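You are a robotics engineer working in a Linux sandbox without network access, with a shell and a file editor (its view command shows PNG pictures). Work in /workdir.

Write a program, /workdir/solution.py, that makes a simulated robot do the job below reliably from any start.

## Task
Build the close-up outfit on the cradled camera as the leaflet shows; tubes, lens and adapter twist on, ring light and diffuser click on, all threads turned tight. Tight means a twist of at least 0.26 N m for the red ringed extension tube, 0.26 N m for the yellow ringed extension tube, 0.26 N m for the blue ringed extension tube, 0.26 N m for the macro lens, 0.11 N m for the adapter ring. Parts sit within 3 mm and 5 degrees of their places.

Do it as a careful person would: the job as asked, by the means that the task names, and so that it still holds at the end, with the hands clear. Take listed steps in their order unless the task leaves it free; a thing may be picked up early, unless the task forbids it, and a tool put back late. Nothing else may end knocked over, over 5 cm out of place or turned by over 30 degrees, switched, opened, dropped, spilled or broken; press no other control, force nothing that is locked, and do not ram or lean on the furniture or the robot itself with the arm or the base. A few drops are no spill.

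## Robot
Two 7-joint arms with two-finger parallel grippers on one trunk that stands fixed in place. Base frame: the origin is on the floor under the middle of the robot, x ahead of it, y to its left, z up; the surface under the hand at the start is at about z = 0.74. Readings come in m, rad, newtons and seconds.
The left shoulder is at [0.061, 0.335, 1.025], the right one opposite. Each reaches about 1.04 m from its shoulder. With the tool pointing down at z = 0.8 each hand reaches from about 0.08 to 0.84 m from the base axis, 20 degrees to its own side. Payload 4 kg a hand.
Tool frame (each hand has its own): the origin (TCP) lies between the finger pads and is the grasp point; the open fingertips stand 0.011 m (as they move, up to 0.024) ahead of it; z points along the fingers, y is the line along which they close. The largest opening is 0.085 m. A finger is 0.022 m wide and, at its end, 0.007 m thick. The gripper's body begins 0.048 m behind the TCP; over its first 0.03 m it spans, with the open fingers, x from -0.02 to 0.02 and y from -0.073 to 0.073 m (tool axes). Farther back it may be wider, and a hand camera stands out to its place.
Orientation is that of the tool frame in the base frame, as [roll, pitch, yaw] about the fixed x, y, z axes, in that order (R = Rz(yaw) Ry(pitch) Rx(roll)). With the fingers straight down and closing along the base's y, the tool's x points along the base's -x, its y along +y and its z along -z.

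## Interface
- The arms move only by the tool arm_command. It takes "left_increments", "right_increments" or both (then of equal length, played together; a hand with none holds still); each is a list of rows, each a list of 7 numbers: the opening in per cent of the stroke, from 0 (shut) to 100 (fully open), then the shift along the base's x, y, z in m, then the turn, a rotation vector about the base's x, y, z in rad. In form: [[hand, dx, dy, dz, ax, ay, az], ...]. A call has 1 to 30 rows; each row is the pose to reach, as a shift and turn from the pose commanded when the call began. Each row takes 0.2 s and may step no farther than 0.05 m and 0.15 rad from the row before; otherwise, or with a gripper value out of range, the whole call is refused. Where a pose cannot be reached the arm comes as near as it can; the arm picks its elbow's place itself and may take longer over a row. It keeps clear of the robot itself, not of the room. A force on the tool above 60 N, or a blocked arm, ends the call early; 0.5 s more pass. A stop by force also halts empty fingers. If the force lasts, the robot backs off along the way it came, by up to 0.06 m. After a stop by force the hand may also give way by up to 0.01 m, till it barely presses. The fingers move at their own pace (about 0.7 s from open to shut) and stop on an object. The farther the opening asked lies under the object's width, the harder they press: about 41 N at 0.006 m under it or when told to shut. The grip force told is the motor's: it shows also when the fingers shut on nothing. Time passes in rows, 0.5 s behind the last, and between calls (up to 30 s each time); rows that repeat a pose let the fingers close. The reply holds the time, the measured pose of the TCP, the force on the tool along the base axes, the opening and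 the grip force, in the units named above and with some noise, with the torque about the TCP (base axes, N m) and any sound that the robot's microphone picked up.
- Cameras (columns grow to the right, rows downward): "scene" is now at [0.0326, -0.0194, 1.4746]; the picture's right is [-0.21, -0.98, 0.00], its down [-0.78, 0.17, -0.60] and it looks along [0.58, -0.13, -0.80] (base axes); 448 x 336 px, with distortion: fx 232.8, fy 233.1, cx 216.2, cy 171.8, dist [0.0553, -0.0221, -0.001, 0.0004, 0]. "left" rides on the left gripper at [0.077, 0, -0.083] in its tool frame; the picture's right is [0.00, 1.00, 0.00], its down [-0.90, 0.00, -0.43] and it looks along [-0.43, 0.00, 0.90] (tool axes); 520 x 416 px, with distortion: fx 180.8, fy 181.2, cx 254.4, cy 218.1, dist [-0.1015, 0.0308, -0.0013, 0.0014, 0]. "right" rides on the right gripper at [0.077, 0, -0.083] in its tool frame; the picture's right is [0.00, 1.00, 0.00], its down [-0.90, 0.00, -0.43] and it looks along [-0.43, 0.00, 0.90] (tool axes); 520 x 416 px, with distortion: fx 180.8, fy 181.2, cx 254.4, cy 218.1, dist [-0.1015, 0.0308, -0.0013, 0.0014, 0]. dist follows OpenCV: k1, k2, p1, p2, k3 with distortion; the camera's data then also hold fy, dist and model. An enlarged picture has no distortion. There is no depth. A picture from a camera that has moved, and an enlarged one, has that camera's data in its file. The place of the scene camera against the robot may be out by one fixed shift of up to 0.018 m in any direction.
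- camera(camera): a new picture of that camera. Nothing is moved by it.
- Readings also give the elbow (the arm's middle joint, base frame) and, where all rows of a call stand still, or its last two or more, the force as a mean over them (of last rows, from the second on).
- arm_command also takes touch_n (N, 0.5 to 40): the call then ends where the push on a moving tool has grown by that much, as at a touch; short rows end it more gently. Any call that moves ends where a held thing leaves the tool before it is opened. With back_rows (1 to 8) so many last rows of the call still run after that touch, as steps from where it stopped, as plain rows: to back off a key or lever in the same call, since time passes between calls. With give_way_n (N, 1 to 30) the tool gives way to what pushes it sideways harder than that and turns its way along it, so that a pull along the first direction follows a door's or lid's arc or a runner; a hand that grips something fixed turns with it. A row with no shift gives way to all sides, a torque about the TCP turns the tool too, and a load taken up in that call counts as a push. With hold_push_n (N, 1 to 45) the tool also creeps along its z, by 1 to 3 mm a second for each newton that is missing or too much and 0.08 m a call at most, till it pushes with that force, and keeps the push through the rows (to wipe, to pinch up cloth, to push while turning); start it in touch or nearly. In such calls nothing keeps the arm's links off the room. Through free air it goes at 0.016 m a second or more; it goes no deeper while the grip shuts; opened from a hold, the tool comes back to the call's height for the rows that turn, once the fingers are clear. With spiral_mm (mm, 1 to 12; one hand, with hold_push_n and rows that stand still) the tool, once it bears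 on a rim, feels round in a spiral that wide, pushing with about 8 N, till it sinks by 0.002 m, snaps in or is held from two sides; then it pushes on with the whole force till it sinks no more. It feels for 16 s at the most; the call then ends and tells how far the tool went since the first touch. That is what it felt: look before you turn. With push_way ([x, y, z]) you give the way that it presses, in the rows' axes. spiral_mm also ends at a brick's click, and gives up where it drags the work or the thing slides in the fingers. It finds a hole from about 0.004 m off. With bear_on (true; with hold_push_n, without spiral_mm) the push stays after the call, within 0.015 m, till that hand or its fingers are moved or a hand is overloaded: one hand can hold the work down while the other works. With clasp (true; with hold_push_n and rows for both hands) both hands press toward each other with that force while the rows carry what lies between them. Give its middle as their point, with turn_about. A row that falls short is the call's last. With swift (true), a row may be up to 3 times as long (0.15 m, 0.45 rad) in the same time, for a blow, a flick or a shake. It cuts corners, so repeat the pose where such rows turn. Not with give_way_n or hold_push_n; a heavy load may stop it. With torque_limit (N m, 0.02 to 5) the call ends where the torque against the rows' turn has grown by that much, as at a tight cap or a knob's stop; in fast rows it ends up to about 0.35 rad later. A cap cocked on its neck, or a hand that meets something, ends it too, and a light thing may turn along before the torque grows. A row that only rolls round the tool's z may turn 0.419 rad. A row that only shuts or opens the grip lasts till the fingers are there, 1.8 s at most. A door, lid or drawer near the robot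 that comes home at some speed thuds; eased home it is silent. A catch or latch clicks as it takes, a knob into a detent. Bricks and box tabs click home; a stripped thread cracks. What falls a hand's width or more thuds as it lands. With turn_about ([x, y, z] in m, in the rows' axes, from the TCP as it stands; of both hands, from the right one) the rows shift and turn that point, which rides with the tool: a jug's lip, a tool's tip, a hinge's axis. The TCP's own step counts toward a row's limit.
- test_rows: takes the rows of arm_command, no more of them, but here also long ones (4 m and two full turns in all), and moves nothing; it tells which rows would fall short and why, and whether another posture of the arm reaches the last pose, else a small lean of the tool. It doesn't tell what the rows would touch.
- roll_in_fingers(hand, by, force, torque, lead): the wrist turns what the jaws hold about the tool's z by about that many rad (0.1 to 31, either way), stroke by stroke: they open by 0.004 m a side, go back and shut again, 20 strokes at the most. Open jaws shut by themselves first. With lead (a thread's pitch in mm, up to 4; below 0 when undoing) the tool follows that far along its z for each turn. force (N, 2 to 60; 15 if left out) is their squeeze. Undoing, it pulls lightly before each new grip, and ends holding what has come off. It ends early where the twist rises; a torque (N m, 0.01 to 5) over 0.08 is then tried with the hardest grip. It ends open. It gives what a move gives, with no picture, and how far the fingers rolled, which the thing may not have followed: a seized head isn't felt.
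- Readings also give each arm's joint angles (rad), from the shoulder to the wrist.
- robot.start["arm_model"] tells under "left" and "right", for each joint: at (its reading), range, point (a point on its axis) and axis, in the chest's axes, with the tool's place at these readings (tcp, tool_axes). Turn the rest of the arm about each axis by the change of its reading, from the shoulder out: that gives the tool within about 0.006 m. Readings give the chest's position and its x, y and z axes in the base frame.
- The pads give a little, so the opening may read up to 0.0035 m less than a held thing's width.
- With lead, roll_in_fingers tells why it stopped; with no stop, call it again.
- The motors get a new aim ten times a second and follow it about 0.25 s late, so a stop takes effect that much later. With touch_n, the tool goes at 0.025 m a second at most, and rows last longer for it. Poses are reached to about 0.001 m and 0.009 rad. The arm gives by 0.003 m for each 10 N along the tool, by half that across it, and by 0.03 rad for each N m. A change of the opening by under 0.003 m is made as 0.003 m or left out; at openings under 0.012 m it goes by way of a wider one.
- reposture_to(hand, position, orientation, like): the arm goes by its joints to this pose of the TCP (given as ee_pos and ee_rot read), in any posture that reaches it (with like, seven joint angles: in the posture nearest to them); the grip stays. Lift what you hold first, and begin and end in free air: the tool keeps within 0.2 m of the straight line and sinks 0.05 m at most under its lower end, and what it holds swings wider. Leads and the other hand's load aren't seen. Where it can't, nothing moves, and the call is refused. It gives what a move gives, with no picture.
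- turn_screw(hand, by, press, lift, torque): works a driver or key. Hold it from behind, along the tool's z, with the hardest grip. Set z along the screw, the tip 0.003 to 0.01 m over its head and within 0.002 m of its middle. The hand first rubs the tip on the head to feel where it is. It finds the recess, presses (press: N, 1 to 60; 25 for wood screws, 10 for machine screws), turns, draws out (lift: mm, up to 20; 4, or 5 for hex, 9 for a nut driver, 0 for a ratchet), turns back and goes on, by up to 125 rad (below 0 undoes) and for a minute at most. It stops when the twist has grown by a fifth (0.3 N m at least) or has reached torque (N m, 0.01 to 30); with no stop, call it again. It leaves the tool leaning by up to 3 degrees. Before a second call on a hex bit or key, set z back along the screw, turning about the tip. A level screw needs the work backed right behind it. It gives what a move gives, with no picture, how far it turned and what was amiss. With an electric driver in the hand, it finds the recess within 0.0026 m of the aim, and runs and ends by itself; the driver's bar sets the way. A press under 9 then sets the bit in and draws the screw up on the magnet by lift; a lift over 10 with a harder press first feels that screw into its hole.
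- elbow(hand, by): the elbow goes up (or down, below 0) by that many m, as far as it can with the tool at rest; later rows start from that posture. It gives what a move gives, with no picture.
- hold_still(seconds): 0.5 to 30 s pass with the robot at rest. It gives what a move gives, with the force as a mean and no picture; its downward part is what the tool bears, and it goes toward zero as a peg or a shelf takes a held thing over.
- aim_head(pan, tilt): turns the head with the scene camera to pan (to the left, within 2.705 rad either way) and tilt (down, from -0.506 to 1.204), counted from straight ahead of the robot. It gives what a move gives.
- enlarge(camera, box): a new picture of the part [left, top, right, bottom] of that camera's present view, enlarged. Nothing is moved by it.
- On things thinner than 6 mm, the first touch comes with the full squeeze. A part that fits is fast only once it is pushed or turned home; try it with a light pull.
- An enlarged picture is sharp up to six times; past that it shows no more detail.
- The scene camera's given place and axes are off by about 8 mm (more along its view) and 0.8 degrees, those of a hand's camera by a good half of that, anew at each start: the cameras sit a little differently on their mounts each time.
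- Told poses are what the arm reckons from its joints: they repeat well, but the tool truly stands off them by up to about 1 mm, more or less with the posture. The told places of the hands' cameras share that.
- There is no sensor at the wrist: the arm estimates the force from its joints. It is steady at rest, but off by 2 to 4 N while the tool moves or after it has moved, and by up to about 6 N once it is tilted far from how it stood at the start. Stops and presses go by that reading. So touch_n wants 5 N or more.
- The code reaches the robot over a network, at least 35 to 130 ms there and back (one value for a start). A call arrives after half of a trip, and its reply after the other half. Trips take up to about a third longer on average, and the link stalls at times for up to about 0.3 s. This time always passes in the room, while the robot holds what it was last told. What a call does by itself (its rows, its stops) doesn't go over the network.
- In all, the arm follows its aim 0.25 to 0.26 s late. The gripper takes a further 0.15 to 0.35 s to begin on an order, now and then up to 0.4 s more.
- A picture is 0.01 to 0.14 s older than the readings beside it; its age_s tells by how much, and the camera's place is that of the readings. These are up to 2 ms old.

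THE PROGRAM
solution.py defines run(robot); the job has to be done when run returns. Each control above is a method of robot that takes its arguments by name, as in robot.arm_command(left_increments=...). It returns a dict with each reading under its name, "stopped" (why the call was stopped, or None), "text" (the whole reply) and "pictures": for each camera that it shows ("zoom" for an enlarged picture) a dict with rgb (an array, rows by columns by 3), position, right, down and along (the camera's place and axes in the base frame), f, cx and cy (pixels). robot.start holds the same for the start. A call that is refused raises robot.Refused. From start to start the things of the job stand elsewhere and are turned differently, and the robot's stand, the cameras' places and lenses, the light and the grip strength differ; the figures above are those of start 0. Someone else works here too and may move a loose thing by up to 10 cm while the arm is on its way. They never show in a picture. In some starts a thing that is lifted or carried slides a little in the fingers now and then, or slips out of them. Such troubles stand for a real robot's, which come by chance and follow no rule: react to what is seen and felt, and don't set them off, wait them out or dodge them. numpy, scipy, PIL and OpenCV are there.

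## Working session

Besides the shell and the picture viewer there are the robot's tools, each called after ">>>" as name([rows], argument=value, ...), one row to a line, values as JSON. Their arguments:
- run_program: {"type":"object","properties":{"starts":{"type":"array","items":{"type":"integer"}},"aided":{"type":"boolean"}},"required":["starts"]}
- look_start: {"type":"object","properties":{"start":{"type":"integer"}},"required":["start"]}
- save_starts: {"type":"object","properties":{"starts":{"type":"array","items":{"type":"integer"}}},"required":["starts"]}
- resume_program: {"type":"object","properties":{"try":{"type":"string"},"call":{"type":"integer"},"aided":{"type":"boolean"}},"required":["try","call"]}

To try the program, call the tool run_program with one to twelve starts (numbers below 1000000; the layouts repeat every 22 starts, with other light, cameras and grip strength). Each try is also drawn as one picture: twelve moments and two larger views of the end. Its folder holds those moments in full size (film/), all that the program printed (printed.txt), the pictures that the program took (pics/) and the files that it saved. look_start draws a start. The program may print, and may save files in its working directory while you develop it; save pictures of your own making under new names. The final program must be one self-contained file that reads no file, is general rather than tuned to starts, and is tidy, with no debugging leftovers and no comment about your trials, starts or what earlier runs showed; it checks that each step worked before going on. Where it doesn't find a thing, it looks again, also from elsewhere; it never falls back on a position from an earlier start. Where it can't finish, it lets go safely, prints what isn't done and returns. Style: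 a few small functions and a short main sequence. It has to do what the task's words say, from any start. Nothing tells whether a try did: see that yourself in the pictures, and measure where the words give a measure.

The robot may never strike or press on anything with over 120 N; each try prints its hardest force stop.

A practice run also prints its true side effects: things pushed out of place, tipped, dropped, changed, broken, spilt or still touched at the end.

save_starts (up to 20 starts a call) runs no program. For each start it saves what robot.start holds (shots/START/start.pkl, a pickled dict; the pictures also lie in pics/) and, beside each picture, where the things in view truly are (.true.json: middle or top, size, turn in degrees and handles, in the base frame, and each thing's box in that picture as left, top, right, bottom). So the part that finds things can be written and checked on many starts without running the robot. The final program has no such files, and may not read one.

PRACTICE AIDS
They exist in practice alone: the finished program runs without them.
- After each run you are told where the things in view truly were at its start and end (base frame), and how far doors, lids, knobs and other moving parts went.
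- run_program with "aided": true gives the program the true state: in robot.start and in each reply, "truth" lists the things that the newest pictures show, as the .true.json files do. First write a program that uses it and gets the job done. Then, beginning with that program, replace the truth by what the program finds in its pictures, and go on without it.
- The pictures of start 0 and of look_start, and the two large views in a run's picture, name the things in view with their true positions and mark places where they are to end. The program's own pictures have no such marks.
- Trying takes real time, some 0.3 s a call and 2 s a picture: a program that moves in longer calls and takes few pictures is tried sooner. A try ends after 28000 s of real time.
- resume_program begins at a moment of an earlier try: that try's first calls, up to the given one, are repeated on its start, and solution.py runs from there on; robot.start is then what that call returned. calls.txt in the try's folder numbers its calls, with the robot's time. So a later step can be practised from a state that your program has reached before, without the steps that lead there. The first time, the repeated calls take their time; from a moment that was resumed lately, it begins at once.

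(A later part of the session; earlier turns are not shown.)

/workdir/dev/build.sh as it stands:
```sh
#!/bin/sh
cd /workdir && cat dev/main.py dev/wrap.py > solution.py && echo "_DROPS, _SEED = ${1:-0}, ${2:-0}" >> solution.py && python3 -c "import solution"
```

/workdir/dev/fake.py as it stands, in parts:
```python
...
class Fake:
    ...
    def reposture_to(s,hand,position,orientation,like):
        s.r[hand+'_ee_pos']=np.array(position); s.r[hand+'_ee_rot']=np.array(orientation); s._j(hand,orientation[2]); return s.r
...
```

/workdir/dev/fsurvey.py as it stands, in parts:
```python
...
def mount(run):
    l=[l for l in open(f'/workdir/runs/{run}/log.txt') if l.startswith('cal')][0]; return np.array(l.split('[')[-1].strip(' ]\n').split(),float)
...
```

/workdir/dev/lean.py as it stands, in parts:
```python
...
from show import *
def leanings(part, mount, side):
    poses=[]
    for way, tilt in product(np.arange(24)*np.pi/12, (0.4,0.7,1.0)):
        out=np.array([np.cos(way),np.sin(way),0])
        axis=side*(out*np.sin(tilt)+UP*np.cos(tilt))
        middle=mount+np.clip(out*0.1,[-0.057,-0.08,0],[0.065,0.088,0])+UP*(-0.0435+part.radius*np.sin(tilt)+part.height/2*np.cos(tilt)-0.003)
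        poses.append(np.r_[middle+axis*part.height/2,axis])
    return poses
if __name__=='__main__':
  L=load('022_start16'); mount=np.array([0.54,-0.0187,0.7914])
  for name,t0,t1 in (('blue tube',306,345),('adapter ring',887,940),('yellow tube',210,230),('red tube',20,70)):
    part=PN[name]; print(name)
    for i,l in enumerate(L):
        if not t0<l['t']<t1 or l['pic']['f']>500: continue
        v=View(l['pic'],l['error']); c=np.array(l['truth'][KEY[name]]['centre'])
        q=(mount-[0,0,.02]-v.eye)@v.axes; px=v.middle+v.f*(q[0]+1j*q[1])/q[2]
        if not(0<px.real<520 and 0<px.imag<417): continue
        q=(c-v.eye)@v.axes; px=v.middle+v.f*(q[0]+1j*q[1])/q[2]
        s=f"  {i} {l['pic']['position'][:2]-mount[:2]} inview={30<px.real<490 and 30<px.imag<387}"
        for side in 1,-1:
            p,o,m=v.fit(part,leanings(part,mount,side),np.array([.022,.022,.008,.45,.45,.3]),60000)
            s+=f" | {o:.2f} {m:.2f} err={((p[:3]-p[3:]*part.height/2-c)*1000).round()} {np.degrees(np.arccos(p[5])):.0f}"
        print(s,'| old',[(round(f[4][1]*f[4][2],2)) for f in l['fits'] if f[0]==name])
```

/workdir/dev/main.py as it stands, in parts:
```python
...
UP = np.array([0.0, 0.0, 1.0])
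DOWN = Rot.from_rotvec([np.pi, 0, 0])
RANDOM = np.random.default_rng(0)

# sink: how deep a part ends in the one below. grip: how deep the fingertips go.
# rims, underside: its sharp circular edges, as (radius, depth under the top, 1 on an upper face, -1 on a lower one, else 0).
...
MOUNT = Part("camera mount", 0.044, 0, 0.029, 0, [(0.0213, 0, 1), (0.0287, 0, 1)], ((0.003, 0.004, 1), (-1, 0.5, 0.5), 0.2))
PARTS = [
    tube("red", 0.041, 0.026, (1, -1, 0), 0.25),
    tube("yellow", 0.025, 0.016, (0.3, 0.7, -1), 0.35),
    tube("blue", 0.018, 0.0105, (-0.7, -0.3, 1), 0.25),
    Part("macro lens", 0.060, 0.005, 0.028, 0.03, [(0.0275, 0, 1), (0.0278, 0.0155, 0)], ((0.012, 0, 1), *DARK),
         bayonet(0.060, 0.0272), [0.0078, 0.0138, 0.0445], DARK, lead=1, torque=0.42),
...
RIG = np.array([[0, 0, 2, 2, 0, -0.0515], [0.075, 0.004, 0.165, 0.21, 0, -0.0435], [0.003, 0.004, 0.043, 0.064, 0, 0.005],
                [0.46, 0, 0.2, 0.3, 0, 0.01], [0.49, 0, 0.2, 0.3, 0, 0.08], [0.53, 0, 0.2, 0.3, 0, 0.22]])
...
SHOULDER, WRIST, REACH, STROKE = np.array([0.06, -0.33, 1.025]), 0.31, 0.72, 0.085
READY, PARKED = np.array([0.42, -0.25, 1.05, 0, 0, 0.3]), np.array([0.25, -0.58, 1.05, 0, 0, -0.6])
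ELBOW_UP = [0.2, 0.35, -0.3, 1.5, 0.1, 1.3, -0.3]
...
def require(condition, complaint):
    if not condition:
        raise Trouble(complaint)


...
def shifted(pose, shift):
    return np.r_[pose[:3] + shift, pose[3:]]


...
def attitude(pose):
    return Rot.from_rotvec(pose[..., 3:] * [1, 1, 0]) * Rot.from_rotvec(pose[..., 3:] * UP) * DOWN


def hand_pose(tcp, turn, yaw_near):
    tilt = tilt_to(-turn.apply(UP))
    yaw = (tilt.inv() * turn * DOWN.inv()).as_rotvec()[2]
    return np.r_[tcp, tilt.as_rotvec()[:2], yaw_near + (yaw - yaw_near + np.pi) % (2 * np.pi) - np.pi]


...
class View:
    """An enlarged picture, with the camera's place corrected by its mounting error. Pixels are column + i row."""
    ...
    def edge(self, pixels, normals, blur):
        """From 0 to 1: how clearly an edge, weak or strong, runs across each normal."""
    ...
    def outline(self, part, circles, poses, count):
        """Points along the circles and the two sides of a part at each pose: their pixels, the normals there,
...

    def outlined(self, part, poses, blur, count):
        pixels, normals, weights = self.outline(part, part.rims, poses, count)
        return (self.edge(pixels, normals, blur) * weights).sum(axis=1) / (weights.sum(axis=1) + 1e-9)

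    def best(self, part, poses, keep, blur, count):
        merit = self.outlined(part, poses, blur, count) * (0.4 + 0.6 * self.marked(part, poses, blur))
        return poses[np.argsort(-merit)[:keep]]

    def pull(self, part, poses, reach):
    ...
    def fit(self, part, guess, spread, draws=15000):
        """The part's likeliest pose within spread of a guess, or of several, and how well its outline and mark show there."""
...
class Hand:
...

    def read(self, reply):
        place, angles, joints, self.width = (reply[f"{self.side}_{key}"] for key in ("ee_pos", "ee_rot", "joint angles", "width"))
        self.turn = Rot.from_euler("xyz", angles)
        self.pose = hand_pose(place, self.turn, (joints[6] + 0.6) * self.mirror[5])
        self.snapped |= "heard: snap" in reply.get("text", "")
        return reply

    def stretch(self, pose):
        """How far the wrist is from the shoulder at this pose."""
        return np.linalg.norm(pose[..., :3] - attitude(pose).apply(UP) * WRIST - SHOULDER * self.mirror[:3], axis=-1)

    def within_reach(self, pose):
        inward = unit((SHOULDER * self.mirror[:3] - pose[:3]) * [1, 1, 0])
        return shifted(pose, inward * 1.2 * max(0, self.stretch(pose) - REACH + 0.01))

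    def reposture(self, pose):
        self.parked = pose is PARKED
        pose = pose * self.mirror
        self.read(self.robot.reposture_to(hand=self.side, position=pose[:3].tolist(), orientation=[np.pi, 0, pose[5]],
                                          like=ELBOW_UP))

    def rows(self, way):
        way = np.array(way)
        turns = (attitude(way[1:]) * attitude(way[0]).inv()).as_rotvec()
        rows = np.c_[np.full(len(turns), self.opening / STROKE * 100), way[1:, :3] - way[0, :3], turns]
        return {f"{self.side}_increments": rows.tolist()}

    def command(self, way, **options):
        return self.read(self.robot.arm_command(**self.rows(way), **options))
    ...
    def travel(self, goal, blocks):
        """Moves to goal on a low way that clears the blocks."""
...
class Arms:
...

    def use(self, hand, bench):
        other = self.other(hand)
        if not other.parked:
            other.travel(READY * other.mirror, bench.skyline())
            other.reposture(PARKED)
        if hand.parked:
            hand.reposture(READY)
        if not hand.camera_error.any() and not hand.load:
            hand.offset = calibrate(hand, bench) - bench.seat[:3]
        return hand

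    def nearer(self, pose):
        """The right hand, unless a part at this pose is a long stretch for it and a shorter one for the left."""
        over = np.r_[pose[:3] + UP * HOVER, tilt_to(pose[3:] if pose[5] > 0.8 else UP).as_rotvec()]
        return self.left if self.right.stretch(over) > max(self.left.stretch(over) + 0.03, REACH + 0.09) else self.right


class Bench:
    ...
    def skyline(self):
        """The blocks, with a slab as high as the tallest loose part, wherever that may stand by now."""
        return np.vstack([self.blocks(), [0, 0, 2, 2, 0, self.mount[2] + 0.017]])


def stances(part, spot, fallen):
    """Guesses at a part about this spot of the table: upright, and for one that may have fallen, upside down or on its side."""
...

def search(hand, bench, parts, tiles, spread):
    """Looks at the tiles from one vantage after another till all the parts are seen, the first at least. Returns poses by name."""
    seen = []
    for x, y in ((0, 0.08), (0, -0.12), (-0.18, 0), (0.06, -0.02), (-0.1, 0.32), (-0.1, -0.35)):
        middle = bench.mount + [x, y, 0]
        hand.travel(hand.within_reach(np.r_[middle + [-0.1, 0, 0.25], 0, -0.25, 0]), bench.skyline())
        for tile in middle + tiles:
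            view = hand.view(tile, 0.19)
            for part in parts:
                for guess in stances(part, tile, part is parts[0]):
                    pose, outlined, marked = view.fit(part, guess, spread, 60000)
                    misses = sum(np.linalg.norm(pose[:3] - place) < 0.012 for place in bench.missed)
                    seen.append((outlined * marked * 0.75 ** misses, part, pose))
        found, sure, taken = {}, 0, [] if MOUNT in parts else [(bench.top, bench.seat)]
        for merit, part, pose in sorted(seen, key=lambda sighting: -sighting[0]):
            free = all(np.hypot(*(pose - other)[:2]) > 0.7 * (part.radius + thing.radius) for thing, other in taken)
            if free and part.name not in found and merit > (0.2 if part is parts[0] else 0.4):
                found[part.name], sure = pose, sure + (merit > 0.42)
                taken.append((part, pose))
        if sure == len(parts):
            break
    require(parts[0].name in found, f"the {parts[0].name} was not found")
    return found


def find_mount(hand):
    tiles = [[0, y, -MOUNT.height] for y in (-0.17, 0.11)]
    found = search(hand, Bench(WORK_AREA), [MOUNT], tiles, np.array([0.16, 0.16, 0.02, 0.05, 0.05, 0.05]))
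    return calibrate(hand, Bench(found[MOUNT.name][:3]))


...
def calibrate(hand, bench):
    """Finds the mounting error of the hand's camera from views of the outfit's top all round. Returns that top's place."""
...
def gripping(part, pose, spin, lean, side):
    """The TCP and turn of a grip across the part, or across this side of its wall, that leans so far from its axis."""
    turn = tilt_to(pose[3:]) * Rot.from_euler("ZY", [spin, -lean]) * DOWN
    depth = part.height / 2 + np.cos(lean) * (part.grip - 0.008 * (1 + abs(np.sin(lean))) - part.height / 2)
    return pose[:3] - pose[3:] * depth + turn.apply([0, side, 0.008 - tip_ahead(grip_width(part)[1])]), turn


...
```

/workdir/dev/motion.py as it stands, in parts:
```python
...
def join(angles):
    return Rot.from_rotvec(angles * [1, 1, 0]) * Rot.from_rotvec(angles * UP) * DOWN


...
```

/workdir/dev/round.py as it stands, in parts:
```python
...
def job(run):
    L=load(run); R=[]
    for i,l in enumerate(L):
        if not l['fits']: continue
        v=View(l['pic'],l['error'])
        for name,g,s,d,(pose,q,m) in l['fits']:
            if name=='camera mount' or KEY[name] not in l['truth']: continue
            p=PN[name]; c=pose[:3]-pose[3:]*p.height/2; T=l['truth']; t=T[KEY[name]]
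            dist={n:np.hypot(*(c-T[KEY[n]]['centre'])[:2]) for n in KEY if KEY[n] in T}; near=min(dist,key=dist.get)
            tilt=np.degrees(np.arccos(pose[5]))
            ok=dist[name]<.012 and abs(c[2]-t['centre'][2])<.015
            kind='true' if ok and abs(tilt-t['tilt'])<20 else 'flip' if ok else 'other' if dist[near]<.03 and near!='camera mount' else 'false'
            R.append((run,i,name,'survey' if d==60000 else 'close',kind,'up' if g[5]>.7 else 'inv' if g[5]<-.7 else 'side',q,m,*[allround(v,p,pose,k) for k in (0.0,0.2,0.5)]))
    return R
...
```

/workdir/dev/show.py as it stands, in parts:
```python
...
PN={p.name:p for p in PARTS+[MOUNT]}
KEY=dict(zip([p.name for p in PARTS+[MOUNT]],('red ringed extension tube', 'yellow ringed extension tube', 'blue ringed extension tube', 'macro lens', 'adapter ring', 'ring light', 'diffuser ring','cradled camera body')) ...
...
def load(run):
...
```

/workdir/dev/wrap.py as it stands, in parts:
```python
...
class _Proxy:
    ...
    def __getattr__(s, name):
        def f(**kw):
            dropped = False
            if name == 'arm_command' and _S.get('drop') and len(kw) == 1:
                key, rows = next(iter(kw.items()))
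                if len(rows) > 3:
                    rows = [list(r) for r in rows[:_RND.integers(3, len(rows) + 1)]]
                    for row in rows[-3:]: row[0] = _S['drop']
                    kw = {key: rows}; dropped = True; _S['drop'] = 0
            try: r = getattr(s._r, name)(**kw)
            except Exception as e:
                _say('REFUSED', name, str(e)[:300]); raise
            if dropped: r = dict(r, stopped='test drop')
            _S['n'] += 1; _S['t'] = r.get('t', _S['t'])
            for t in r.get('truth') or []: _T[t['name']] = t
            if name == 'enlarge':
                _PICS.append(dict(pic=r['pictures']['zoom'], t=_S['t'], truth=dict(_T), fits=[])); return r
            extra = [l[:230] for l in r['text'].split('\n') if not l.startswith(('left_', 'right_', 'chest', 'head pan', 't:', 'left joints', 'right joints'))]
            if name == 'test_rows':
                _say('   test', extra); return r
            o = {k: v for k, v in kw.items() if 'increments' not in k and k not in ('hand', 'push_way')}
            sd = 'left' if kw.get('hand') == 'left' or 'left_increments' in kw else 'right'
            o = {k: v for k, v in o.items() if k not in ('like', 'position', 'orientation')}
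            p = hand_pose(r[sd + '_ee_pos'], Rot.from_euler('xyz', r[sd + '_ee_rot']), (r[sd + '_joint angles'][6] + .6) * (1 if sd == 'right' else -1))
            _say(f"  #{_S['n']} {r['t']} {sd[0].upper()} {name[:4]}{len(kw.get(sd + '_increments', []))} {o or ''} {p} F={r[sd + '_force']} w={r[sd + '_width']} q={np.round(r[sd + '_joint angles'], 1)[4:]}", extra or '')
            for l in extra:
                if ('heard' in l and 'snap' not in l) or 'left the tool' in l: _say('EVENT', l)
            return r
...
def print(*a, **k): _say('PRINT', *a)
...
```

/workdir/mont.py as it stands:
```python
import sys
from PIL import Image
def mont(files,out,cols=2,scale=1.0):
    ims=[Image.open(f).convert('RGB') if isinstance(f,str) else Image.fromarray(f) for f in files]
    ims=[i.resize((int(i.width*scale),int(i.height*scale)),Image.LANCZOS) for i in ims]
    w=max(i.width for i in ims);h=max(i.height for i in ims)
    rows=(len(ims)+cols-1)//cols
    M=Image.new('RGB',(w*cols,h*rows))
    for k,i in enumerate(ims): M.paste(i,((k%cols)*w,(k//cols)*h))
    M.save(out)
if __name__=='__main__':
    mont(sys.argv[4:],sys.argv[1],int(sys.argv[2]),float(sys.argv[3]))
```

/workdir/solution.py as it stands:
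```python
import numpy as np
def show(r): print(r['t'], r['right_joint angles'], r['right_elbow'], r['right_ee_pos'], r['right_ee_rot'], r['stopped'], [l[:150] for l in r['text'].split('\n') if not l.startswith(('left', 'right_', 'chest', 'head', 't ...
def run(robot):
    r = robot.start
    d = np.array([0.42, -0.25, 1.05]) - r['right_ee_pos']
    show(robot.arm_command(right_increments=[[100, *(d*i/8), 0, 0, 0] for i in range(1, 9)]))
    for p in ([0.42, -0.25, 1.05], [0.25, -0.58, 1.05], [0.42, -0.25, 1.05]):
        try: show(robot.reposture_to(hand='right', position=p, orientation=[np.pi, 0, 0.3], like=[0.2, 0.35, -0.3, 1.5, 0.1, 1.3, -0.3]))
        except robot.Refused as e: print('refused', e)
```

```bash
cd /workdir; python3 - <<'E'
s=open('dev/main.py').read()
old=s[s.index("    def outlined(self, part, poses, blur, count):"):s.index("    def best(self")]
new='''    def outlined(self, part, poses, blur, count):
        """From 0 to 1: how much of the outline shows at each pose, in the direction where least of it does."""
        pixels, normals, weights = self.outline(part, part.rims, poses, count)
        shares = np.stack([weights * self.edge(pixels, normals, blur), weights])
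        total, bias = shares.sum(axis=2)[..., None], ((shares * normals ** 2).sum(axis=2)[..., None] * DIRECTIONS).real
        return 1.2 * ((total[0] + bias[0]) / (1.2 * total[1] + bias[1] + 1e-9)).min(axis=1)

'''
s=s.replace(old,new).replace("RANDOM = np.random.default_rng(0)\n","RANDOM = np.random.default_rng(0)\nDIRECTIONS = np.exp(np.arange(8) * np.pi / 4 * 1j)\n")
open('dev/main.py','w').write(s)
E
cat dev/fallen.py; export OMP_NUM_THREADS=1 OPENBLAS_NUM_THREADS=1; time python3 dev/lean.py;  time python3 dev/fsurvey.py 019_start21 019_start3 020_start21 020_start3
```

```text
import sys,time,collections,glob,os,re
sys.path.insert(0,'/workdir/dev')
from show import *
from multiprocessing import Pool
W=np.arange(16)*np.pi/8
def ways(p,spot):
    return dict(up=np.r_[spot+UP*p.height,UP],inv=np.r_[spot,-UP],side=np.c_[np.tile(spot+UP*p.radius,(16,1)),np.cos(W),np.sin(W),0*W])
def kind(t): return 'up' if t<45 else 'inv' if t>135 else 'side'
def job(run):
    L=load(run); R=[]
    for i,l in enumerate(L):
        if l['fits'] or l['pic']['f']<400: continue
        v=View(l['pic'],l['error'])
        for p in PARTS:
            t=l['truth'].get(KEY[p.name])
            if not t: continue
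            c0=np.array(t['centre']); c=(c0-v.eye)@v.axes
            if np.hypot(*(v.f*c[:2]/c[2]+[v.middle.real-260,v.middle.imag-208]))>25 or c[2]>.25: continue
            out={}
            for k,g in ways(p,np.r_[c0[:2],.748]).items():
                pose,q,m=v.fit(p,g,np.array([.015+(k=='side')*p.height/2]*2+[.01,.45,.45,.45]),15000+45000*(k=='side'))
                out[k]=(q,m,(pose[:3]-pose[3:]*p.height/2-c0)*1000,np.degrees(np.arccos(pose[5]))-t['tilt'])
            k=kind(t['tilt']); R.append(f"{p.name:13} {k:4} {run} {i:2} err {out[k][2]} {out[k][3]:.0f} | "+' '.join(f"{j}{'*' if j==k else ' '} {o[0]:.2f} {o[1]:.2f} " for j,o in out.items()))
    return R
if __name__=='__main__':
    cv2.setNumThreads(1); np.set_printoptions(precision=1)
    runs=[os.path.basename(r) for a in sys.argv[1:] for r in sorted(glob.glob(f'/workdir/runs/{a}*'))]
    with Pool(2) as P: print('\n'.join(sorted(sum(P.map(job,runs),[]))))
blue tube
  46 [-0.05  0.08] inview=False | 0.22 1.00 err=[ 1. -4. -5.] 27 | 0.26 0.62 err=[-2.  1. 10.] 155 | old [np.float32(0.15), np.float32(0.39), np.float32(0.36)]
  48 [-0.05  0.08] inview=False | 0.28 1.00 err=[-1. -7. -3.] 38 | 0.28 1.00 err=[ 1. -4. -4.] 136 | old [np.float32(0.0), np.float32(0.16), np.float32(0.26)]
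  49 [-0.05  0.08] inview=True | 0.47 1.00 err=[-2. -2.  4.] 25 | 0.51 1.00 err=[-1.  0.  5.] 152 | old [np.float32(0.43), np.float32(0.46), np.float32(0.19)]
  53 [-0.05  0.08] inview=False | 0.21 1.00 err=[-0. -3. -1.] 27 | 0.26 0.62 err=[-2.  1.  9.] 155 | old [np.float32(0.01), np.float32(0.38), np.float32(0.39)]
  55 [-0.05  0.08] inview=False | 0.29 1.00 err=[-1. -7. -3.] 37 | 0.32 1.00 err=[ 0. -4. -8.] 138 | old [np.float32(0.0), np.float32(0.22), np.float32(0.3)]
  56 [-0.05  0.08] inview=True | 0.47 1.00 err=[-1. -2.  3.] 25 | 0.52 1.00 err=[-1.  0.  6.] 152 | old [np.float32(0.44), np.float32(0.46), np.float32(0.18)]
adapter ring
  147 [-0.05  0.08] inview=True | 0.16 0.81 err=[-3.  5.  3.] 47 | 0.18 0.74 err=[-1.  4. -4.] 133 | old [np.float32(0.11), np.float32(0.1)]
  149 [-0.05  0.08] inview=True | 0.16 0.91 err=[ -1.  12. -13.] 50 | 0.19 0.78 err=[-1.  5. -2.] 132 | old [np.float32(0.34), np.float32(0.29)]
  150 [-0.05  0.08] inview=False | 0.09 1.00 err=[-20.  57.  -5.] 76 | 0.11 0.44 err=[ -2.   9. -14.] 142 | old [np.float32(0.12), np.float32(0.18)]
  152 [-0.05 -0.12] inview=True | 0.32 0.62 err=[-25. 103.   9.] 74 | 0.28 0.89 err=[2. 0. 0.] 126 | old [np.float32(0.15), np.float32(0.09)]
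  154 [-0.05 -0.12] inview=True | 0.20 1.00 err=[ 1. -1.  2.] 57 | 0.26 0.87 err=[ 4.  2. -7.] 126 | old [np.float32(0.33), np.float32(0.32)]
  157 [-0.23  0.  ] inview=True | 0.16 1.00 err=[-21. -57.   1.] 54 | 0.25 0.71 err=[22. -4. -2.] 129 | old [np.float32(0.23), np.float32(0.22)]
  158 [-0.23  0.  ] inview=True | 0.24 0.60 err=[13.  4.  6.] 52 | 0.22 0.41 err=[ 3. -2.  7.] 127 | old [np.float32(0.16), np.float32(0.13)]
  159 [ 0.02 -0.02] inview=False | 0.12 0.56 err=[-1.  1. 10.] 56 | 0.17 0.53 err=[ 1.  1. -2.] 125 | old [np.float32(0.31), np.float32(0.25)]
  160 [ 0.01 -0.02] inview=True | 0.26 1.00 err=[0. 1. 3.] 57 | 0.33 0.89 err=[0. 1. 3.] 125 | old [np.float32(0.14), np.float32(0.14)]
  161 [ 0.01 -0.02] inview=False | 0.13 0.81 err=[  1.  -7. -13.] 51 | 0.15 0.84 err=[  2.  -7. -14.] 128 | old [np.float32(0.41), np.float32(0.35)]
  162 [ 0.01 -0.02] inview=True | 0.25 1.00 err=[0. 1. 5.] 57 | 0.33 0.91 err=[1. 1. 1.] 125 | old [np.float32(0.43), np.float32(0.34)]
  165 [-0.16  0.29] inview=True | 0.30 1.00 err=[-11.  14.   8.] 56 | 0.29 0.96 err=[-4. 10.  4.] 112 | old [np.float32(0.16), np.float32(0.18)]
  170 [-0.15 -0.35] inview=True | 0.26 1.00 err=[-4. -9.  1.] 57 | 0.30 0.97 err=[ 2. -6. -0.] 114 | old [np.float32(0.36), np.float32(0.26)]
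yellow tube
  34 [-0.05  0.08] inview=False | 0.29 0.00 err=[-234. -165.   18.] 3 | 0.18 0.93 err=[-237. -160.   20.] 160 | old [np.float32(0.0), np.float32(0.39), np.float32(0.0)]
  36 [-0.05  0.08] inview=True | 0.36 0.00 err=[-121.  -75.   18.] 17 | 0.17 0.89 err=[-232. -151.    8.] 109 | old [np.float32(0.31), np.float32(0.28), np.float32(0.29)]
  37 [-0.05  0.08] inview=True | 0.07 0.00 err=[-191.    5.   11.] 55 | 0.07 0.18 err=[-188.    7.    8.] 119 | old [np.float32(0.63), np.float32(0.28), np.float32(0.31)]
red tube
  3 [-0.02 -0.15] inview=False | 0.38 0.00 err=[ -12. -294.   10.] 34 | 0.27 0.42 err=[  -9. -289.    2.] 139 | old []
  11 [-0.05  0.08] inview=False | 0.34 0.00 err=[  -6. -300.   12.] 13 | 0.21 0.91 err=[ -16. -285.   21.] 174 | old [np.float32(0.0), np.float32(0.4), np.float32(0.0)]
  13 [-0.05  0.08] inview=False | 0.39 0.00 err=[ 108. -209.   -3.] 22 | 0.20 1.00 err=[ -10. -292.   19.] 162 | old [np.float32(0.0), np.float32(0.24), np.float32(0.0)]
  14 [-0.05  0.08] inview=True | 0.06 0.00 err=[ -17. -149.   16.] 67 | 0.05 0.47 err=[ -14. -150.    0.] 171 | old [np.float32(0.0), np.float32(0.26), np.float32(0.0)]
red tube inv true: 0.58 0.45 0.64 0.51
red tube side true: (miss 77) 0.34
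      up false: 0.28red  0.28red  0.27red  0.21red  0.14red  0.00blue | free: 0.00 0.00 0.00 0.00 0.5s
      inv false: 0.52yell 0.51yell 0.40blue 0.39macr 0.35yell 0.34yell | free: 0.00 0.00 0.00 0.00 0.6s
      side false: 0.30red  0.28red  0.22ring 0.18red  0.14red  0.12ring | free: 0.00 0.00 0.00 0.00 0.9s
yellow tube inv true: 0.56 0.52 0.68 0.48 0.54 0.50
      up false: 0.47yell 0.46yell 0.44yell 0.42yell 0.31yell 0.18red  | free: 0.00 0.00 0.00 0.00 0.5s
      inv false: 0.64blue 0.49blue 0.41red  0.36red  0.32red  0.22ring | free: 0.01 0.00 0.00 0.00 0.5s
      side false: 0.28yell 0.27yell 0.25yell 0.16ring 0.16ring 0.12red  | free: 0.00 0.00 0.00 0.00 0.9s
blue tube inv true: 0.49 0.64 0.54 (miss 132) (miss 92) (miss 83) (miss 82) (miss 88)
      up false: 0.43blue 0.36blue 0.20blue 0.09came 0.02- 0.01came | free: 0.02 0.00 0.00 0.00 0.5s
      inv false: 0.52yell 0.44yell 0.44yell 0.42yell 0.42yell 0.41yell | free: 0.16 0.02 0.01 0.01 0.6s
      side false: 0.18blue 0.17came 0.16came 0.15came 0.15came 0.15came | free: 0.00 0.00 0.00 0.00 0.9s
macro lens inv true: (miss 73) 0.67
macro lens side true: 0.13 0.36 0.13 0.22
      up false: 0.49macr 0.48came 0.45came 0.43came 0.43came 0.41came | free: 0.36 0.30 0.21 0.05 0.5s
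      inv false: 0.57red  0.56red  0.51red  0.48red  0.42yell 0.42yell | free: 0.34 0.26 0.02 0.01 0.6s
      side false: 0.21red  0.20came 0.20yell 0.18came 0.18- 0.18came | free: 0.18 0.16 0.16 0.15 1.0s
adapter ring inv true: 0.48 0.52 0.56 0.49
adapter ring side true: (miss 91) 0.31 (miss 153) (miss 129)
      up false: 0.49adap 0.47adap 0.46macr 0.45adap 0.45adap 0.36red  | free: 0.19 0.10 0.10 0.08 0.6s
      inv false: 0.36macr 0.34diff 0.32diff 0.32yell 0.30diff 0.30diff | free: 0.14 0.10 0.10 0.09 0.6s
      side false: 0.34yell 0.33diff 0.30adap 0.29adap 0.27diff 0.25yell | free: 0.11 0.10 0.09 0.08 0.8s
ring light inv true: 0.34 0.63 0.57 0.53
ring light side true: 0.50 0.10
      up false: 0.33diff 0.33diff 0.33diff 0.32diff 0.32diff 0.31diff | free: 0.09 0.07 0.06 0.05 0.5s
      inv false: 0.63blue 0.34blue 0.17came 0.17came 0.16macr 0.16ring | free: 0.02 0.01 0.00 0.00 0.4s
      side false: 0.36- 0.23blue 0.17ring 0.15macr 0.14- 0.13came | free: 0.36 0.14 0.09 0.01 0.7s
real	0m30.759s
user	0m26.454s
sys	0m3.265s
/workdir/dev/main.py:154: RuntimeWarning: divide by zero encountered in divide
  flat = (points[:, 0] + 1j * points[:, 1]) / points[:, 2]
/workdir/dev/main.py:155: RuntimeWarning: invalid value encountered in multiply
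  normals = 1j * (steps[:, 0] + 1j * steps[:, 1] - flat * steps[:, 2]) + 1e-9
/workdir/dev/main.py:159: RuntimeWarning: invalid value encountered in multiply
  return self.middle + self.f * flat, normals / abs(normals), abs(normals) * seen
/workdir/dev/main.py:159: RuntimeWarning: invalid value encountered in divide
  return self.middle + self.f * flat, normals / abs(normals), abs(normals) * seen

real	3m3.203s
user	4m18.334s
sys	0m38.040s
```

```bash
cd /workdir; cat > dev/blend.py <<'E'
import sys,time; sys.path.insert(0,'/workdir/dev')
from show import *
import main
from lean import leanings
from multiprocessing import Pool
from fsurvey import mount
def mk(mode):
    def outlined(self, part, poses, blur, count):
        pixels, normals, weights = self.outline(part, part.rims, poses, count)
        shares = np.stack([weights * self.edge(pixels, normals, blur), weights])
        total, bias = shares.sum(axis=2)[..., None], ((shares * normals ** 2).sum(axis=2)[..., None] * DIRECTIONS).real
        r = 1.2 * ((total[0] + bias[0]) / (1.2 * total[1] + bias[1] + 1e-9))
        old = total[0,:,0]/(total[1,:,0]+1e-9)
        if mode=='old': return old
        if mode=='min': return r.min(axis=1)
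        if mode=='geo': return np.sqrt(r.min(axis=1).clip(0)*old.clip(0))
        if mode=='det': return 2*np.sqrt(((total[0,:,0].clip(0)**2-abs((shares[0]*normals**2).sum(axis=1))**2)/4).clip(0))/(total[1,:,0]+1e-9)
    return outlined
def job(mode):
    View.outlined=mk(mode); out=[mode]
    for run in '019_start21','019_start3':
        L=load(run); m=mount(run); T=L[-1]['truth']; tiles=[[x,y,-.046] for x in (-.08,.18) for y in (-.19,.19)]
        for p in PARTS[:4]:
            t=T[KEY[p.name]]; c0=np.array(t['centre']); tr=[]; fa=[]
            for k,l in enumerate(L[-12:-4]):
                v=View(l['pic'],l['error']); tile=m+tiles[k%4]
                g=list(stances(p,tile,True))[2]
                pose,q,mkd=v.fit(p,g,np.array([.14,.2,.008,.45,.45,.2]),60000); c=pose[:3]-pose[3:]*p.height/2
                d={n:np.hypot(*(c-T[KEY[n]]['centre'])[:2]) for n in KEY}; near=min(d,key=d.get)
                (tr if d[p.name]<.015 else fa).append(f"{q*mkd:.2f}"+('' if d[p.name]<.015 else near[:3] if d[near]<.035 else '-'))
            out.append(f" {run[4:]} {p.name[:6]} tilt {t['tilt']} true {tr} false {sorted(fa)[::-1][:4]}")
    L=load('022_start16'); m=np.array([0.54,-0.0187,0.7914])
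    for name,idx in ('adapter ring',(147,149,152,154,157,158,160,162,165,170)),('blue tube',(46,47,48,49)):
        p=PN[name]; tr=[]; fa=[]
        for i in idx:
            l=L[i]; v=View(l['pic'],l['error']); c0=np.array(l['truth'][KEY[name]]['centre'])
            gs=[(leanings(p,m,s),np.array([.022,.022,.008,.45,.45,.3])) for s in (1,-1)]
            if p.bands: gs.append((list(stances(p,l['fits'][0][1][:3]-UP*p.height,True))[2],np.array([.14,.2,.008,.45,.45,.2])))
            for g,s in gs:
                pose,q,mkd=v.fit(p,g,s,60000); d=np.hypot(*(pose[:3]-pose[3:]*p.height/2-c0)[:2])
                (tr if d<.015 else fa).append(f"{q*mkd:.2f}")
        out.append(f" {name} true {sorted(tr)[::-1]} false {sorted(fa)[::-1][:6]}")
    return '\n'.join(out).replace("'",'')
if __name__=='__main__':
    cv2.setNumThreads(1)
    with Pool(2) as P: print('\n'.join(P.map(job,['old','min','geo','det'])))
E
export OMP_NUM_THREADS=1 OPENBLAS_NUM_THREADS=1; time python3 dev/blend.py
```

```text
old
 start21 red tu tilt 90 true [0.46, 0.45] false [0.00mac, 0.00cam, 0.00-, 0.00-]
 start21 yellow tilt 180 true [] false [0.39rin, 0.35yel, 0.33rin, 0.33rin]
 start21 blue t tilt 180 true [0.25] false [0.00rin, 0.00red, 0.00mac, 0.00mac]
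 start21 macro  tilt 90 true [0.33, 0.63] false [0.33-, 0.32-, 0.31-, 0.30-]
 start3 red tu tilt 0 true [] false [0.00mac, 0.00mac, 0.00-, 0.00-]
 start3 yellow tilt 0 true [0.33] false [0.09-, 0.03-, 0.00mac, 0.00-]
 start3 blue t tilt 180 true [] false [0.00mac, 0.00mac, 0.00mac, 0.00mac]
 start3 macro  tilt 90 true [0.53, 0.20, 0.51] false [0.16-, 0.03-, 0.02-, 0.01mac]
 adapter ring true [0.45, 0.43, 0.40, 0.39, 0.34, 0.33] false [0.74, 0.74, 0.48, 0.47, 0.46, 0.38]
 blue tube true [0.54, 0.53, 0.51, 0.50, 0.33, 0.28, 0.27, 0.20] false [0.42, 0.41, 0.33, 0.25]
min
 start21 red tu tilt 90 true [0.34] false [0.22rin, 0.10rin, 0.00yel, 0.00mac]
 start21 yellow tilt 180 true [0.00, 0.25] false [0.17rin, 0.15rin, 0.11rin, 0.00dif]
 start21 blue t tilt 180 true [0.20] false [0.17cam, 0.15cam, 0.14cam, 0.00yel]
 start21 macro  tilt 90 true [0.40] false [0.20cam, 0.16cam, 0.16cam, 0.15yel]
 start3 red tu tilt 0 true [] false [0.00yel, 0.00mac, 0.00mac, 0.00dif]
 start3 yellow tilt 0 true [0.29] false [0.00rin, 0.00mac, 0.00cam, 0.00-]
 start3 blue t tilt 180 true [] false [0.00yel, 0.00mac, 0.00mac, 0.00dif]
 start3 macro  tilt 90 true [0.24, 0.15, 0.22] false [0.13-, 0.02mac, 0.01-, 0.01-]
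 adapter ring true [0.30, 0.29, 0.28, 0.28, 0.27, 0.26, 0.25, 0.25, 0.23, 0.19, 0.15, 0.15, 0.13, 0.12] false [0.28, 0.20, 0.19, 0.12, 0.10, 0.08]
 blue tube true [0.52, 0.51, 0.49, 0.47, 0.29, 0.28, 0.22, 0.16, 0.10, 0.00] false [0.09, 0.00]
geo
 start21 red tu tilt 90 true [0.26, 0.39] false [0.14rin, 0.14rin, 0.00mac, 0.00mac]
 start21 yellow tilt 180 true [0.00, 0.29] false [0.22rin, 0.21rin, 0.17rin, 0.15rin]
 start21 blue t tilt 180 true [] false [0.21blu, 0.18cam, 0.17cam, 0.17cam]
 start21 macro  tilt 90 true [0.21, 0.50] false [0.21cam, 0.21cam, 0.20cam, 0.17-]
 start3 red tu tilt 0 true [0.07] false [0.00mac, 0.00mac, 0.00dif, 0.00-]
 start3 yellow tilt 0 true [0.31] false [0.01rin, 0.00mac, 0.00-, 0.00-]
 start3 blue t tilt 180 true [] false [0.00yel, 0.00rin, 0.00mac, 0.00mac]
 start3 macro  tilt 90 true [0.21, 0.19, 0.02, 0.34] false [0.13-, 0.01-, 0.01-, 0.00-]
 adapter ring true [0.35, 0.34, 0.34, 0.33, 0.29, 0.29, 0.28, 0.28, 0.28, 0.17, 0.16, 0.16] false [0.39, 0.23, 0.21, 0.20, 0.19, 0.18]
 blue tube true [0.53, 0.52, 0.50, 0.48, 0.32, 0.28, 0.25, 0.18, 0.12] false [0.16, 0.16, 0.14]
det
 start21 red tu tilt 90 true [0.34] false [0.31rin, 0.15rin, 0.09rin, 0.00mac]
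 start21 yellow tilt 180 true [0.00, 0.28] false [0.24rin, 0.20rin, 0.14rin, 0.11red]
 start21 blue t tilt 180 true [] false [0.23blu, 0.17cam, 0.16cam, 0.15cam]
 start21 macro  tilt 90 true [0.14, 0.45] false [0.20cam, 0.18rin, 0.17cam, 0.16blu]
 start3 red tu tilt 0 true [] false [0.00yel, 0.00mac, 0.00mac, 0.00dif]
 start3 yellow tilt 0 true [0.05, 0.32] false [0.09-, 0.00rin, 0.00mac, 0.00-]
 start3 blue t tilt 180 true [] false [0.00yel, 0.00mac, 0.00dif, 0.00-]
 start3 macro  tilt 90 true [0.14, 0.02] false [0.18rin, 0.15red, 0.15-, 0.01-]
 adapter ring true [0.33, 0.31, 0.30, 0.29, 0.28, 0.26, 0.26, 0.24, 0.18, 0.18, 0.17, 0.16, 0.14] false [0.30, 0.25, 0.24, 0.18, 0.17, 0.12]
 blue tube true [0.53, 0.53, 0.51, 0.50, 0.32, 0.28, 0.27, 0.20, 0.11] false [0.10, 0.00, 0.00]/workdir/dev/main.py:154: RuntimeWarning: divide by zero encountered in divide
  flat = (points[:, 0] + 1j * points[:, 1]) / points[:, 2]
/workdir/dev/main.py:155: RuntimeWarning: invalid value encountered in multiply
  normals = 1j * (steps[:, 0] + 1j * steps[:, 1] - flat * steps[:, 2]) + 1e-9
/workdir/dev/main.py:159: RuntimeWarning: invalid value encountered in multiply
  return self.middle + self.f * flat, normals / abs(normals), abs(normals) * seen
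/workdir/dev/main.py:159: RuntimeWarning: invalid value encountered in divide
  return self.middle + self.f * flat, normals / abs(normals), abs(normals) * seen
/workdir/dev/main.py:154: RuntimeWarning: divide by zero encountered in divide
  flat = (points[:, 0] + 1j * points[:, 1]) / points[:, 2]
/workdir/dev/main.py:155: RuntimeWarning: invalid value encountered in multiply
  normals = 1j * (steps[:, 0] + 1j * steps[:, 1] - flat * steps[:, 2]) + 1e-9
/workdir/dev/main.py:159: RuntimeWarning: invalid value encountered in multiply
  return self.middle + self.f * flat, normals / abs(normals), abs(normals) * seen
/workdir/dev/main.py:159: RuntimeWarning: invalid value encountered in divide
  return self.middle + self.f * flat, normals / abs(normals), abs(normals) * seen

real	2m20.007s
user	3m51.627s
sys	0m35.773s
```

```bash
cd /workdir; python3 - <<'E'
s=open('dev/main.py').read()
def rep(a,b):
    global s
    assert s.count(a)==1,(s.count(a),a); s=s.replace(a,b)
def between(a,b,new):
    global s
    i=s.index(a); j=s.index(b,i); s=s[:i]+new+s[j:]
between("    def outlined(self","    def best(self",'''    def outlined(self, part, poses, blur, count):
        """From 0 to 1: how well the outline shows at each pose. Edges that all run one way count for little."""
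        pixels, normals, weights = self.outline(part, part.rims, poses, count)
        shares = np.stack([weights * self.edge(pixels, normals, blur), weights])
        (shown, whole), biases = shares.sum(axis=2)[..., None], ((shares * normals ** 2).sum(axis=2)[..., None] * DIRECTIONS).real
        weakest = 1.2 * ((shown + biases[0]) / (1.2 * whole + biases[1])).min(axis=1)
        return np.sqrt(weakest.clip(0) * (shown / whole)[:, 0].clip(0))

''')
between("    def read(self, reply):","    def rows(self, way):",'''    def read(self, reply):
        place, angles, joints, self.width = (reply[f"{self.side}_{key}"] for key in ("ee_pos", "ee_rot", "joint angles", "width"))
        self.turn = Rot.from_euler("xyz", angles)
        self.pose = hand_pose(place, self.turn, (joints[6] + 0.6) * self.mirror[5])
        self.parked = np.linalg.norm(place - (PARKED * self.mirror)[:3]) < 0.02
        self.wound_up = joints[1] < 0 or abs(joints[0]) > 1.8
        self.snapped |= "heard: snap" in reply.get("text", "")
        return reply

    def wrist(self, pose):
        """The wrist's place at this pose, from the shoulder."""
        return pose[..., :3] - attitude(pose).apply(UP) * WRIST - SHOULDER * self.mirror[:3]

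    def stretch(self, pose):
        return np.linalg.norm(self.wrist(pose), axis=-1)

    def within_reach(self, pose):
        """The pose, shifted till the arm is neither cramped nor stretched."""
        x, y, z = self.wrist(pose)
        out = np.clip(np.hypot(x, y), 0.35, np.sqrt((REACH - 0.01) ** 2 - z ** 2))
        return shifted(pose, np.array([x, y, 0]) * (out / np.hypot(x, y) - 1))

    def reposture(self, pose):
        pose = pose * self.mirror
        reply = self.robot.reposture_to(hand=self.side, position=pose[:3].tolist(), orientation=[np.pi, 0, pose[5]], like=ELBOW_UP)
        require(not self.read(reply)["stopped"], reply["stopped"])

''')
between("    def use(self, hand, bench):","    def nearer(",'''    def use(self, hand, bench):
        """Parks the other hand, and gets this one ready in a good posture and with its camera calibrated."""
        other = self.other(hand)
        if not other.parked:
            other.travel(READY * other.mirror, bench.skyline())
            other.reposture(PARKED)
        if hand.wound_up and not hand.parked:
            hand.travel(READY * hand.mirror, bench.skyline())
        if hand.wound_up or hand.parked:
            hand.reposture(READY)
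        if not hand.camera_error.any() and not hand.load:
            hand.offset = calibrate(hand, bench) - bench.seat[:3]
        return hand

''')
between("def search(hand","def find_mount",'''def leanings(part, mount, side):
    """Guesses at a part that leans on the cradle, right side up (1) or upside down (-1)."""
    for way, tilt in product(np.arange(24) * np.pi / 12, (0.4, 0.7, 1.0)):
        outward = np.array([np.cos(way), np.sin(way), 0])
        axis = side * (outward * np.sin(tilt) + UP * np.cos(tilt))
        foot = mount + RIG[2, :3] * [1, 1, 0] + np.clip(0.1 * outward, *np.outer([-1, 1], [0.061, 0.084, 0])) - UP * 0.046
        yield np.r_[foot + UP * part.radius * np.sin(tilt) + (UP * np.cos(tilt) + axis) * part.height / 2, axis]


def sightings(hand, bench, parts, tiles, spread):
    """The best fits of the parts on each tile, as (part, pose, outlined, marked). The first part may have fallen."""
    for tile in tiles:
        view = hand.view(tile, 0.19)
        for part in parts:
            for guess in stances(part, tile, part is parts[0]):
                yield part, *view.fit(part, guess, spread, 60000)
    if parts[0].underside:
        view = hand.view(bench.mount - UP * 0.02, 0.13)
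        for side in 1, -1:
            yield parts[0], *view.fit(parts[0], list(leanings(parts[0], bench.mount, side)), spread * [0.16, 0.11, 1, 1, 1, 1.5], 60000)


def search(hand, bench, parts, tiles, spread):
    """Looks at the tiles from one vantage after another till all the parts are seen, the first at least. Returns poses by name."""
    seen = []
    for x, y in ((0, 0.08), (0, -0.12), (0.14, -0.02), (-0.18, 0), (-0.1, 0.32), (-0.1, -0.35)):
        middle = bench.mount + [x, y, 0]
        hand.travel(hand.within_reach(np.r_[middle + [-0.1, 0, 0.25], 0, -0.25, 0]), bench.skyline())
        for part, pose, outlined, marked in sightings(hand, bench, parts, middle + tiles, spread):
            misses = sum(np.linalg.norm(pose[:3] - place) < 0.012 for place in bench.missed)
            seen.append((outlined * marked * 0.75 ** misses, part, pose))
        found, sure, taken = {}, 0, [] if MOUNT in parts else [(bench.top, bench.seat)]
        for merit, part, pose in sorted(seen, key=lambda sighting: -sighting[0]):
            free = all(np.hypot(*(pose - other)[:2]) > 0.7 * (part.radius + thing.radius) for thing, other in taken)
            if free and part.name not in found and merit > (0.15 if part is parts[0] else 0.38):
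                found[part.name], sure = pose, sure + (merit > 0.4)
                taken.append((part, pose))
        if sure == len(parts):
            break
    require(parts[0].name in found, f"the {parts[0].name} was not found")
    return found


''')
rep("""    depth = part.height / 2 + np.cos(lean) * (part.grip - 0.008 * (1 + abs(np.sin(lean))) - part.height / 2)
""","""    reach = part.grip if np.cos(lean) > 0 else min(part.grip + part.sink, part.height - 0.003)
    depth = part.height / 2 + np.cos(lean) * (reach - 0.008 * (1 + abs(np.sin(lean))) - part.height / 2)
""")
open('dev/main.py','w').write(s)
w=open('dev/wrap.py').read()
w=w.replace("1)[4:]}\"","1)}\"")
open('dev/wrap.py','w').write(w)
E
sed -i 's/\*\[allround(v,p,pose,k) for k in (0.0,0.2,0.5)\]/allround(v,p,pose,.2),*[v.outlined(showing(p,pose[3:]),pose[None],.8,64)[0]]*2/' dev/round.py
export OMP_NUM_THREADS=1 OPENBLAS_NUM_THREADS=1; time python3 dev/round.py 022 021 018; cat dev/absent.py | head -30
```

```text
survey up true 553 [0.37 0.6  0.68] [0.3  0.56 0.63] [0.34 0.58 0.65] [0.34 0.58 0.65]
survey up false 775 [0.24 0.43 0.56] [0.2  0.37 0.48] [0.21 0.39 0.52] [0.21 0.39 0.52]
survey up other 1113 [0.27 0.39 0.57] [0.21 0.34 0.52] [0.22 0.37 0.54] [0.22 0.37 0.54]
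survey inv true 22 [0.36 0.39 0.41] [0.29 0.35 0.38] [0.33 0.37 0.4 ] [0.33 0.37 0.4 ]
survey inv false 78 [0.22 0.41 0.43] [0.12 0.36 0.39] [0.14 0.38 0.41] [0.14 0.38 0.41]
survey inv other 70 [0.38 0.41 0.48] [0.34 0.39 0.46] [0.36 0.4  0.47] [0.36 0.4  0.47]
survey side false 75 [0.35 0.5  0.57] [0.   0.05 0.08] [0.01 0.12 0.18] [0.01 0.12 0.18]
survey side other 28 [0.2  0.24 0.29] [0.01 0.1  0.15] [0.05 0.15 0.19] [0.05 0.15 0.19]
close up true 636 [0.32 0.54 0.62] [0.28 0.48 0.56] [0.29 0.5  0.58] [0.29 0.5  0.58]
close up false 20 [0.17 0.24 0.25] [0.12 0.21 0.22] [0.15 0.23 0.23] [0.15 0.23 0.23]
close up other 10 [0.   0.13 0.23] [0.   0.11 0.2 ] [0.   0.12 0.21] [0.   0.12 0.21]
close inv true 10 [0.34 0.36 0.46] [0.31 0.34 0.42] [0.33 0.35 0.43] [0.33 0.35 0.43]
close inv false 3 [0.13 0.13 0.13] [0.03 0.03 0.03] [0.05 0.05 0.05] [0.05 0.05 0.05]
close inv other 2 [0.1  0.1  0.11] [0.07 0.07 0.07] [0.08 0.08 0.08] [0.08 0.08 0.08]
close side false 10 [0.3  0.43 0.48] [0.04 0.05 0.06] [0.08 0.09 0.1 ] [0.08 0.09 0.1 ]
import sys; sys.path.insert(0,'/workdir/dev')
from refit import *
def job(run):
    L=load(run); sec=sections(run); R=[]
    for i,l in enumerate(L):
        if sec.get(i)!='inspect': continue
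        v=View(l['pic'],l['error']); name,guess,spread,draws,out=l['fits'][0]; k=[p.name for p in PARTS].index(name)
        S=np.array([.015,.015,.0105,.45,.45,.45]); p=PARTS[k]
        o=v.fit(p,np.r_[guess[:3]+UP*.007,UP],S); R.append((name,'present',o[1]*(.5+.5*o[2]),np.linalg.norm(o[0][:3]-out[0][:3])*1000))
        if k<6:
            n=PARTS[k+1]; o=v.fit(n,np.r_[out[0][:3]+UP*(n.height-n.sink+.007),UP],S); R.append((n.name,'absent',o[1]*(.5+.5*o[2]),0))
    return R
if __name__=='__main__':
    cv2.setNumThreads(1)
    runs=[os.path.basename(r) for a in sys.argv[1:] for r in sorted(glob.glob(f'/workdir/runs/{a}*'))]
    with Pool(2) as P: R=sum(P.map(job,runs),[])
    G=collections.defaultdict(list)
    for r in R: G[r[:2]].append(r[2:])
    for k in sorted(G): v=np.array(G[k]); print(k,len(v),np.percentile(v[:,0],[0,10,50,90,100]),v[:,1].max().round(1))
real	0m17.823s
user	0m30.326s
sys	0m3.236s
```

```bash
cd /workdir; python3 - <<'E'
s=open('dev/main.py').read()
a="""            yield parts[0], *view.fit(parts[0], list(leanings(parts[0], bench.mount, side)), spread * [0.16, 0.11, 1, 1, 1, 1.5], 60000)
"""
b="""            guesses = list(leanings(parts[0], bench.mount, side))
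            yield parts[0], *view.fit(parts[0], guesses, np.array([0.022, 0.022, 0.008, 0.45, 0.45, 0.3]), 60000)
"""
assert a in s; open('dev/main.py','w').write(s.replace(a,b))
E
export OMP_NUM_THREADS=1 OPENBLAS_NUM_THREADS=1; time python3 dev/absent.py 018; sed -n 1,40p dev/refit.py
```

```text
('adapter ring', 'absent') 22 [0.15 0.17 0.2  0.23 0.24] 0.0
('adapter ring', 'present') 20 [0.45 0.49 0.53 0.55 0.59] 0.1
('blue tube', 'absent') 22 [0.11 0.12 0.13 0.14 0.15] 0.0
('blue tube', 'present') 22 [0.54 0.57 0.6  0.62 0.63] 0.2
('diffuser', 'absent') 22 [0.18 0.19 0.21 0.23 0.24] 0.0
('diffuser', 'present') 20 [0.5  0.5  0.52 0.54 0.55] 0.2
('macro lens', 'absent') 22 [0.02 0.03 0.04 0.05 0.06] 0.0
('macro lens', 'present') 22 [0.62 0.64 0.69 0.74 0.77] 0.1
('red tube', 'present') 22 [0.59 0.61 0.64 0.64 0.65] 0.3
('ring light', 'absent') 20 [0.1  0.1  0.11 0.12 0.12] 0.0
('ring light', 'present') 22 [0.74 0.78 0.81 0.83 0.84] 0.1
('yellow tube', 'absent') 22 [0.12 0.12 0.13 0.13 0.15] 0.0
('yellow tube', 'present') 22 [0.58 0.59 0.61 0.63 0.64] 0.2
import sys,time,collections,glob,os,re
sys.path.insert(0,'/workdir/dev')
from show import *
from multiprocessing import Pool
def sections(run):
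    sec={}; s=''
    for l in open(f'/workdir/runs/{run}/log.txt'):
        if l.startswith('>'): s=l.split()[1]
        m=re.match(r'   fit\[(\d+)\]',l)
        if m: sec[int(m[1])]=s
    return sec
def job(run):
    L=load(run); sec=sections(run); R=[]
    for i,l in enumerate(L):
        if sec.get(i) in ('survey','find_mount',None): continue
        v=View(l['pic'],l['error'])
        for name,guess,spread,draws,out in l['fits']:
            p=PN[name]; t0=time.time(); o=v.fit(p,guess,spread,draws); dt=time.time()-t0
            t=l['truth'].get(KEY[name])
            def err(pose):
                c=pose[:3]-pose[3:]*p.height/2
                if p is MOUNT: c=pose[:3]+[0.007,0.004,-0.0175]
                return np.r_[(c-t['centre'])*1000, np.degrees(np.arccos(pose[5].clip(-1,1)))-t['tilt']]
            R.append((sec[i],name,run,i,*err(out[0]),out[1],out[2],*err(o[0]),o[1],o[2],dt))
    return R
if __name__=='__main__':
    cv2.setNumThreads(1)
    runs=[os.path.basename(r) for a in sys.argv[1:] for r in sorted(glob.glob(f'/workdir/runs/{a}*'))]
    with Pool(2) as P: R=sum(P.map(job,runs),[])
    pickle.dump(R,open('/workdir/dev/refit.pkl','wb'))
    G=collections.defaultdict(list)
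    for r in R: G[r[0],r[1]].append(r[4:])
    for k in sorted(G):
        v=np.array(G[k]); s=f'{k[0]:10}{k[1]:13}{len(v):3}'
        for o in (0,6):
            w=v[:,o:o+6]; xy=np.hypot(w[:,0],w[:,1])
            s+=f' | q {np.percentile(w[:,4],5):.2f} {np.median(w[:,4]):.2f} xy {np.median(xy):.1f} {np.percentile(xy,90):.1f} z {np.percentile(w[:,2],10):.1f} {np.median(w[:,2]):.1f} {np.percentile(w[:,2],90):.1f} a {np.percentile(abs(w[:,3]),90):.1f}'
        print(s,f'{v[:,-1].mean():.2f}s')
real	0m37.565s
user	1m7.343s
sys	0m2.371s
```

```bash
cd /workdir; sed -i 's/_RND.integers(3, len(rows) + 1)/_RND.integers(max(3, len(rows) \/\/ 2), len(rows) + 1)/' dev/wrap.py; sh dev/build.sh 0.5 1
```

```text
(no output)
```

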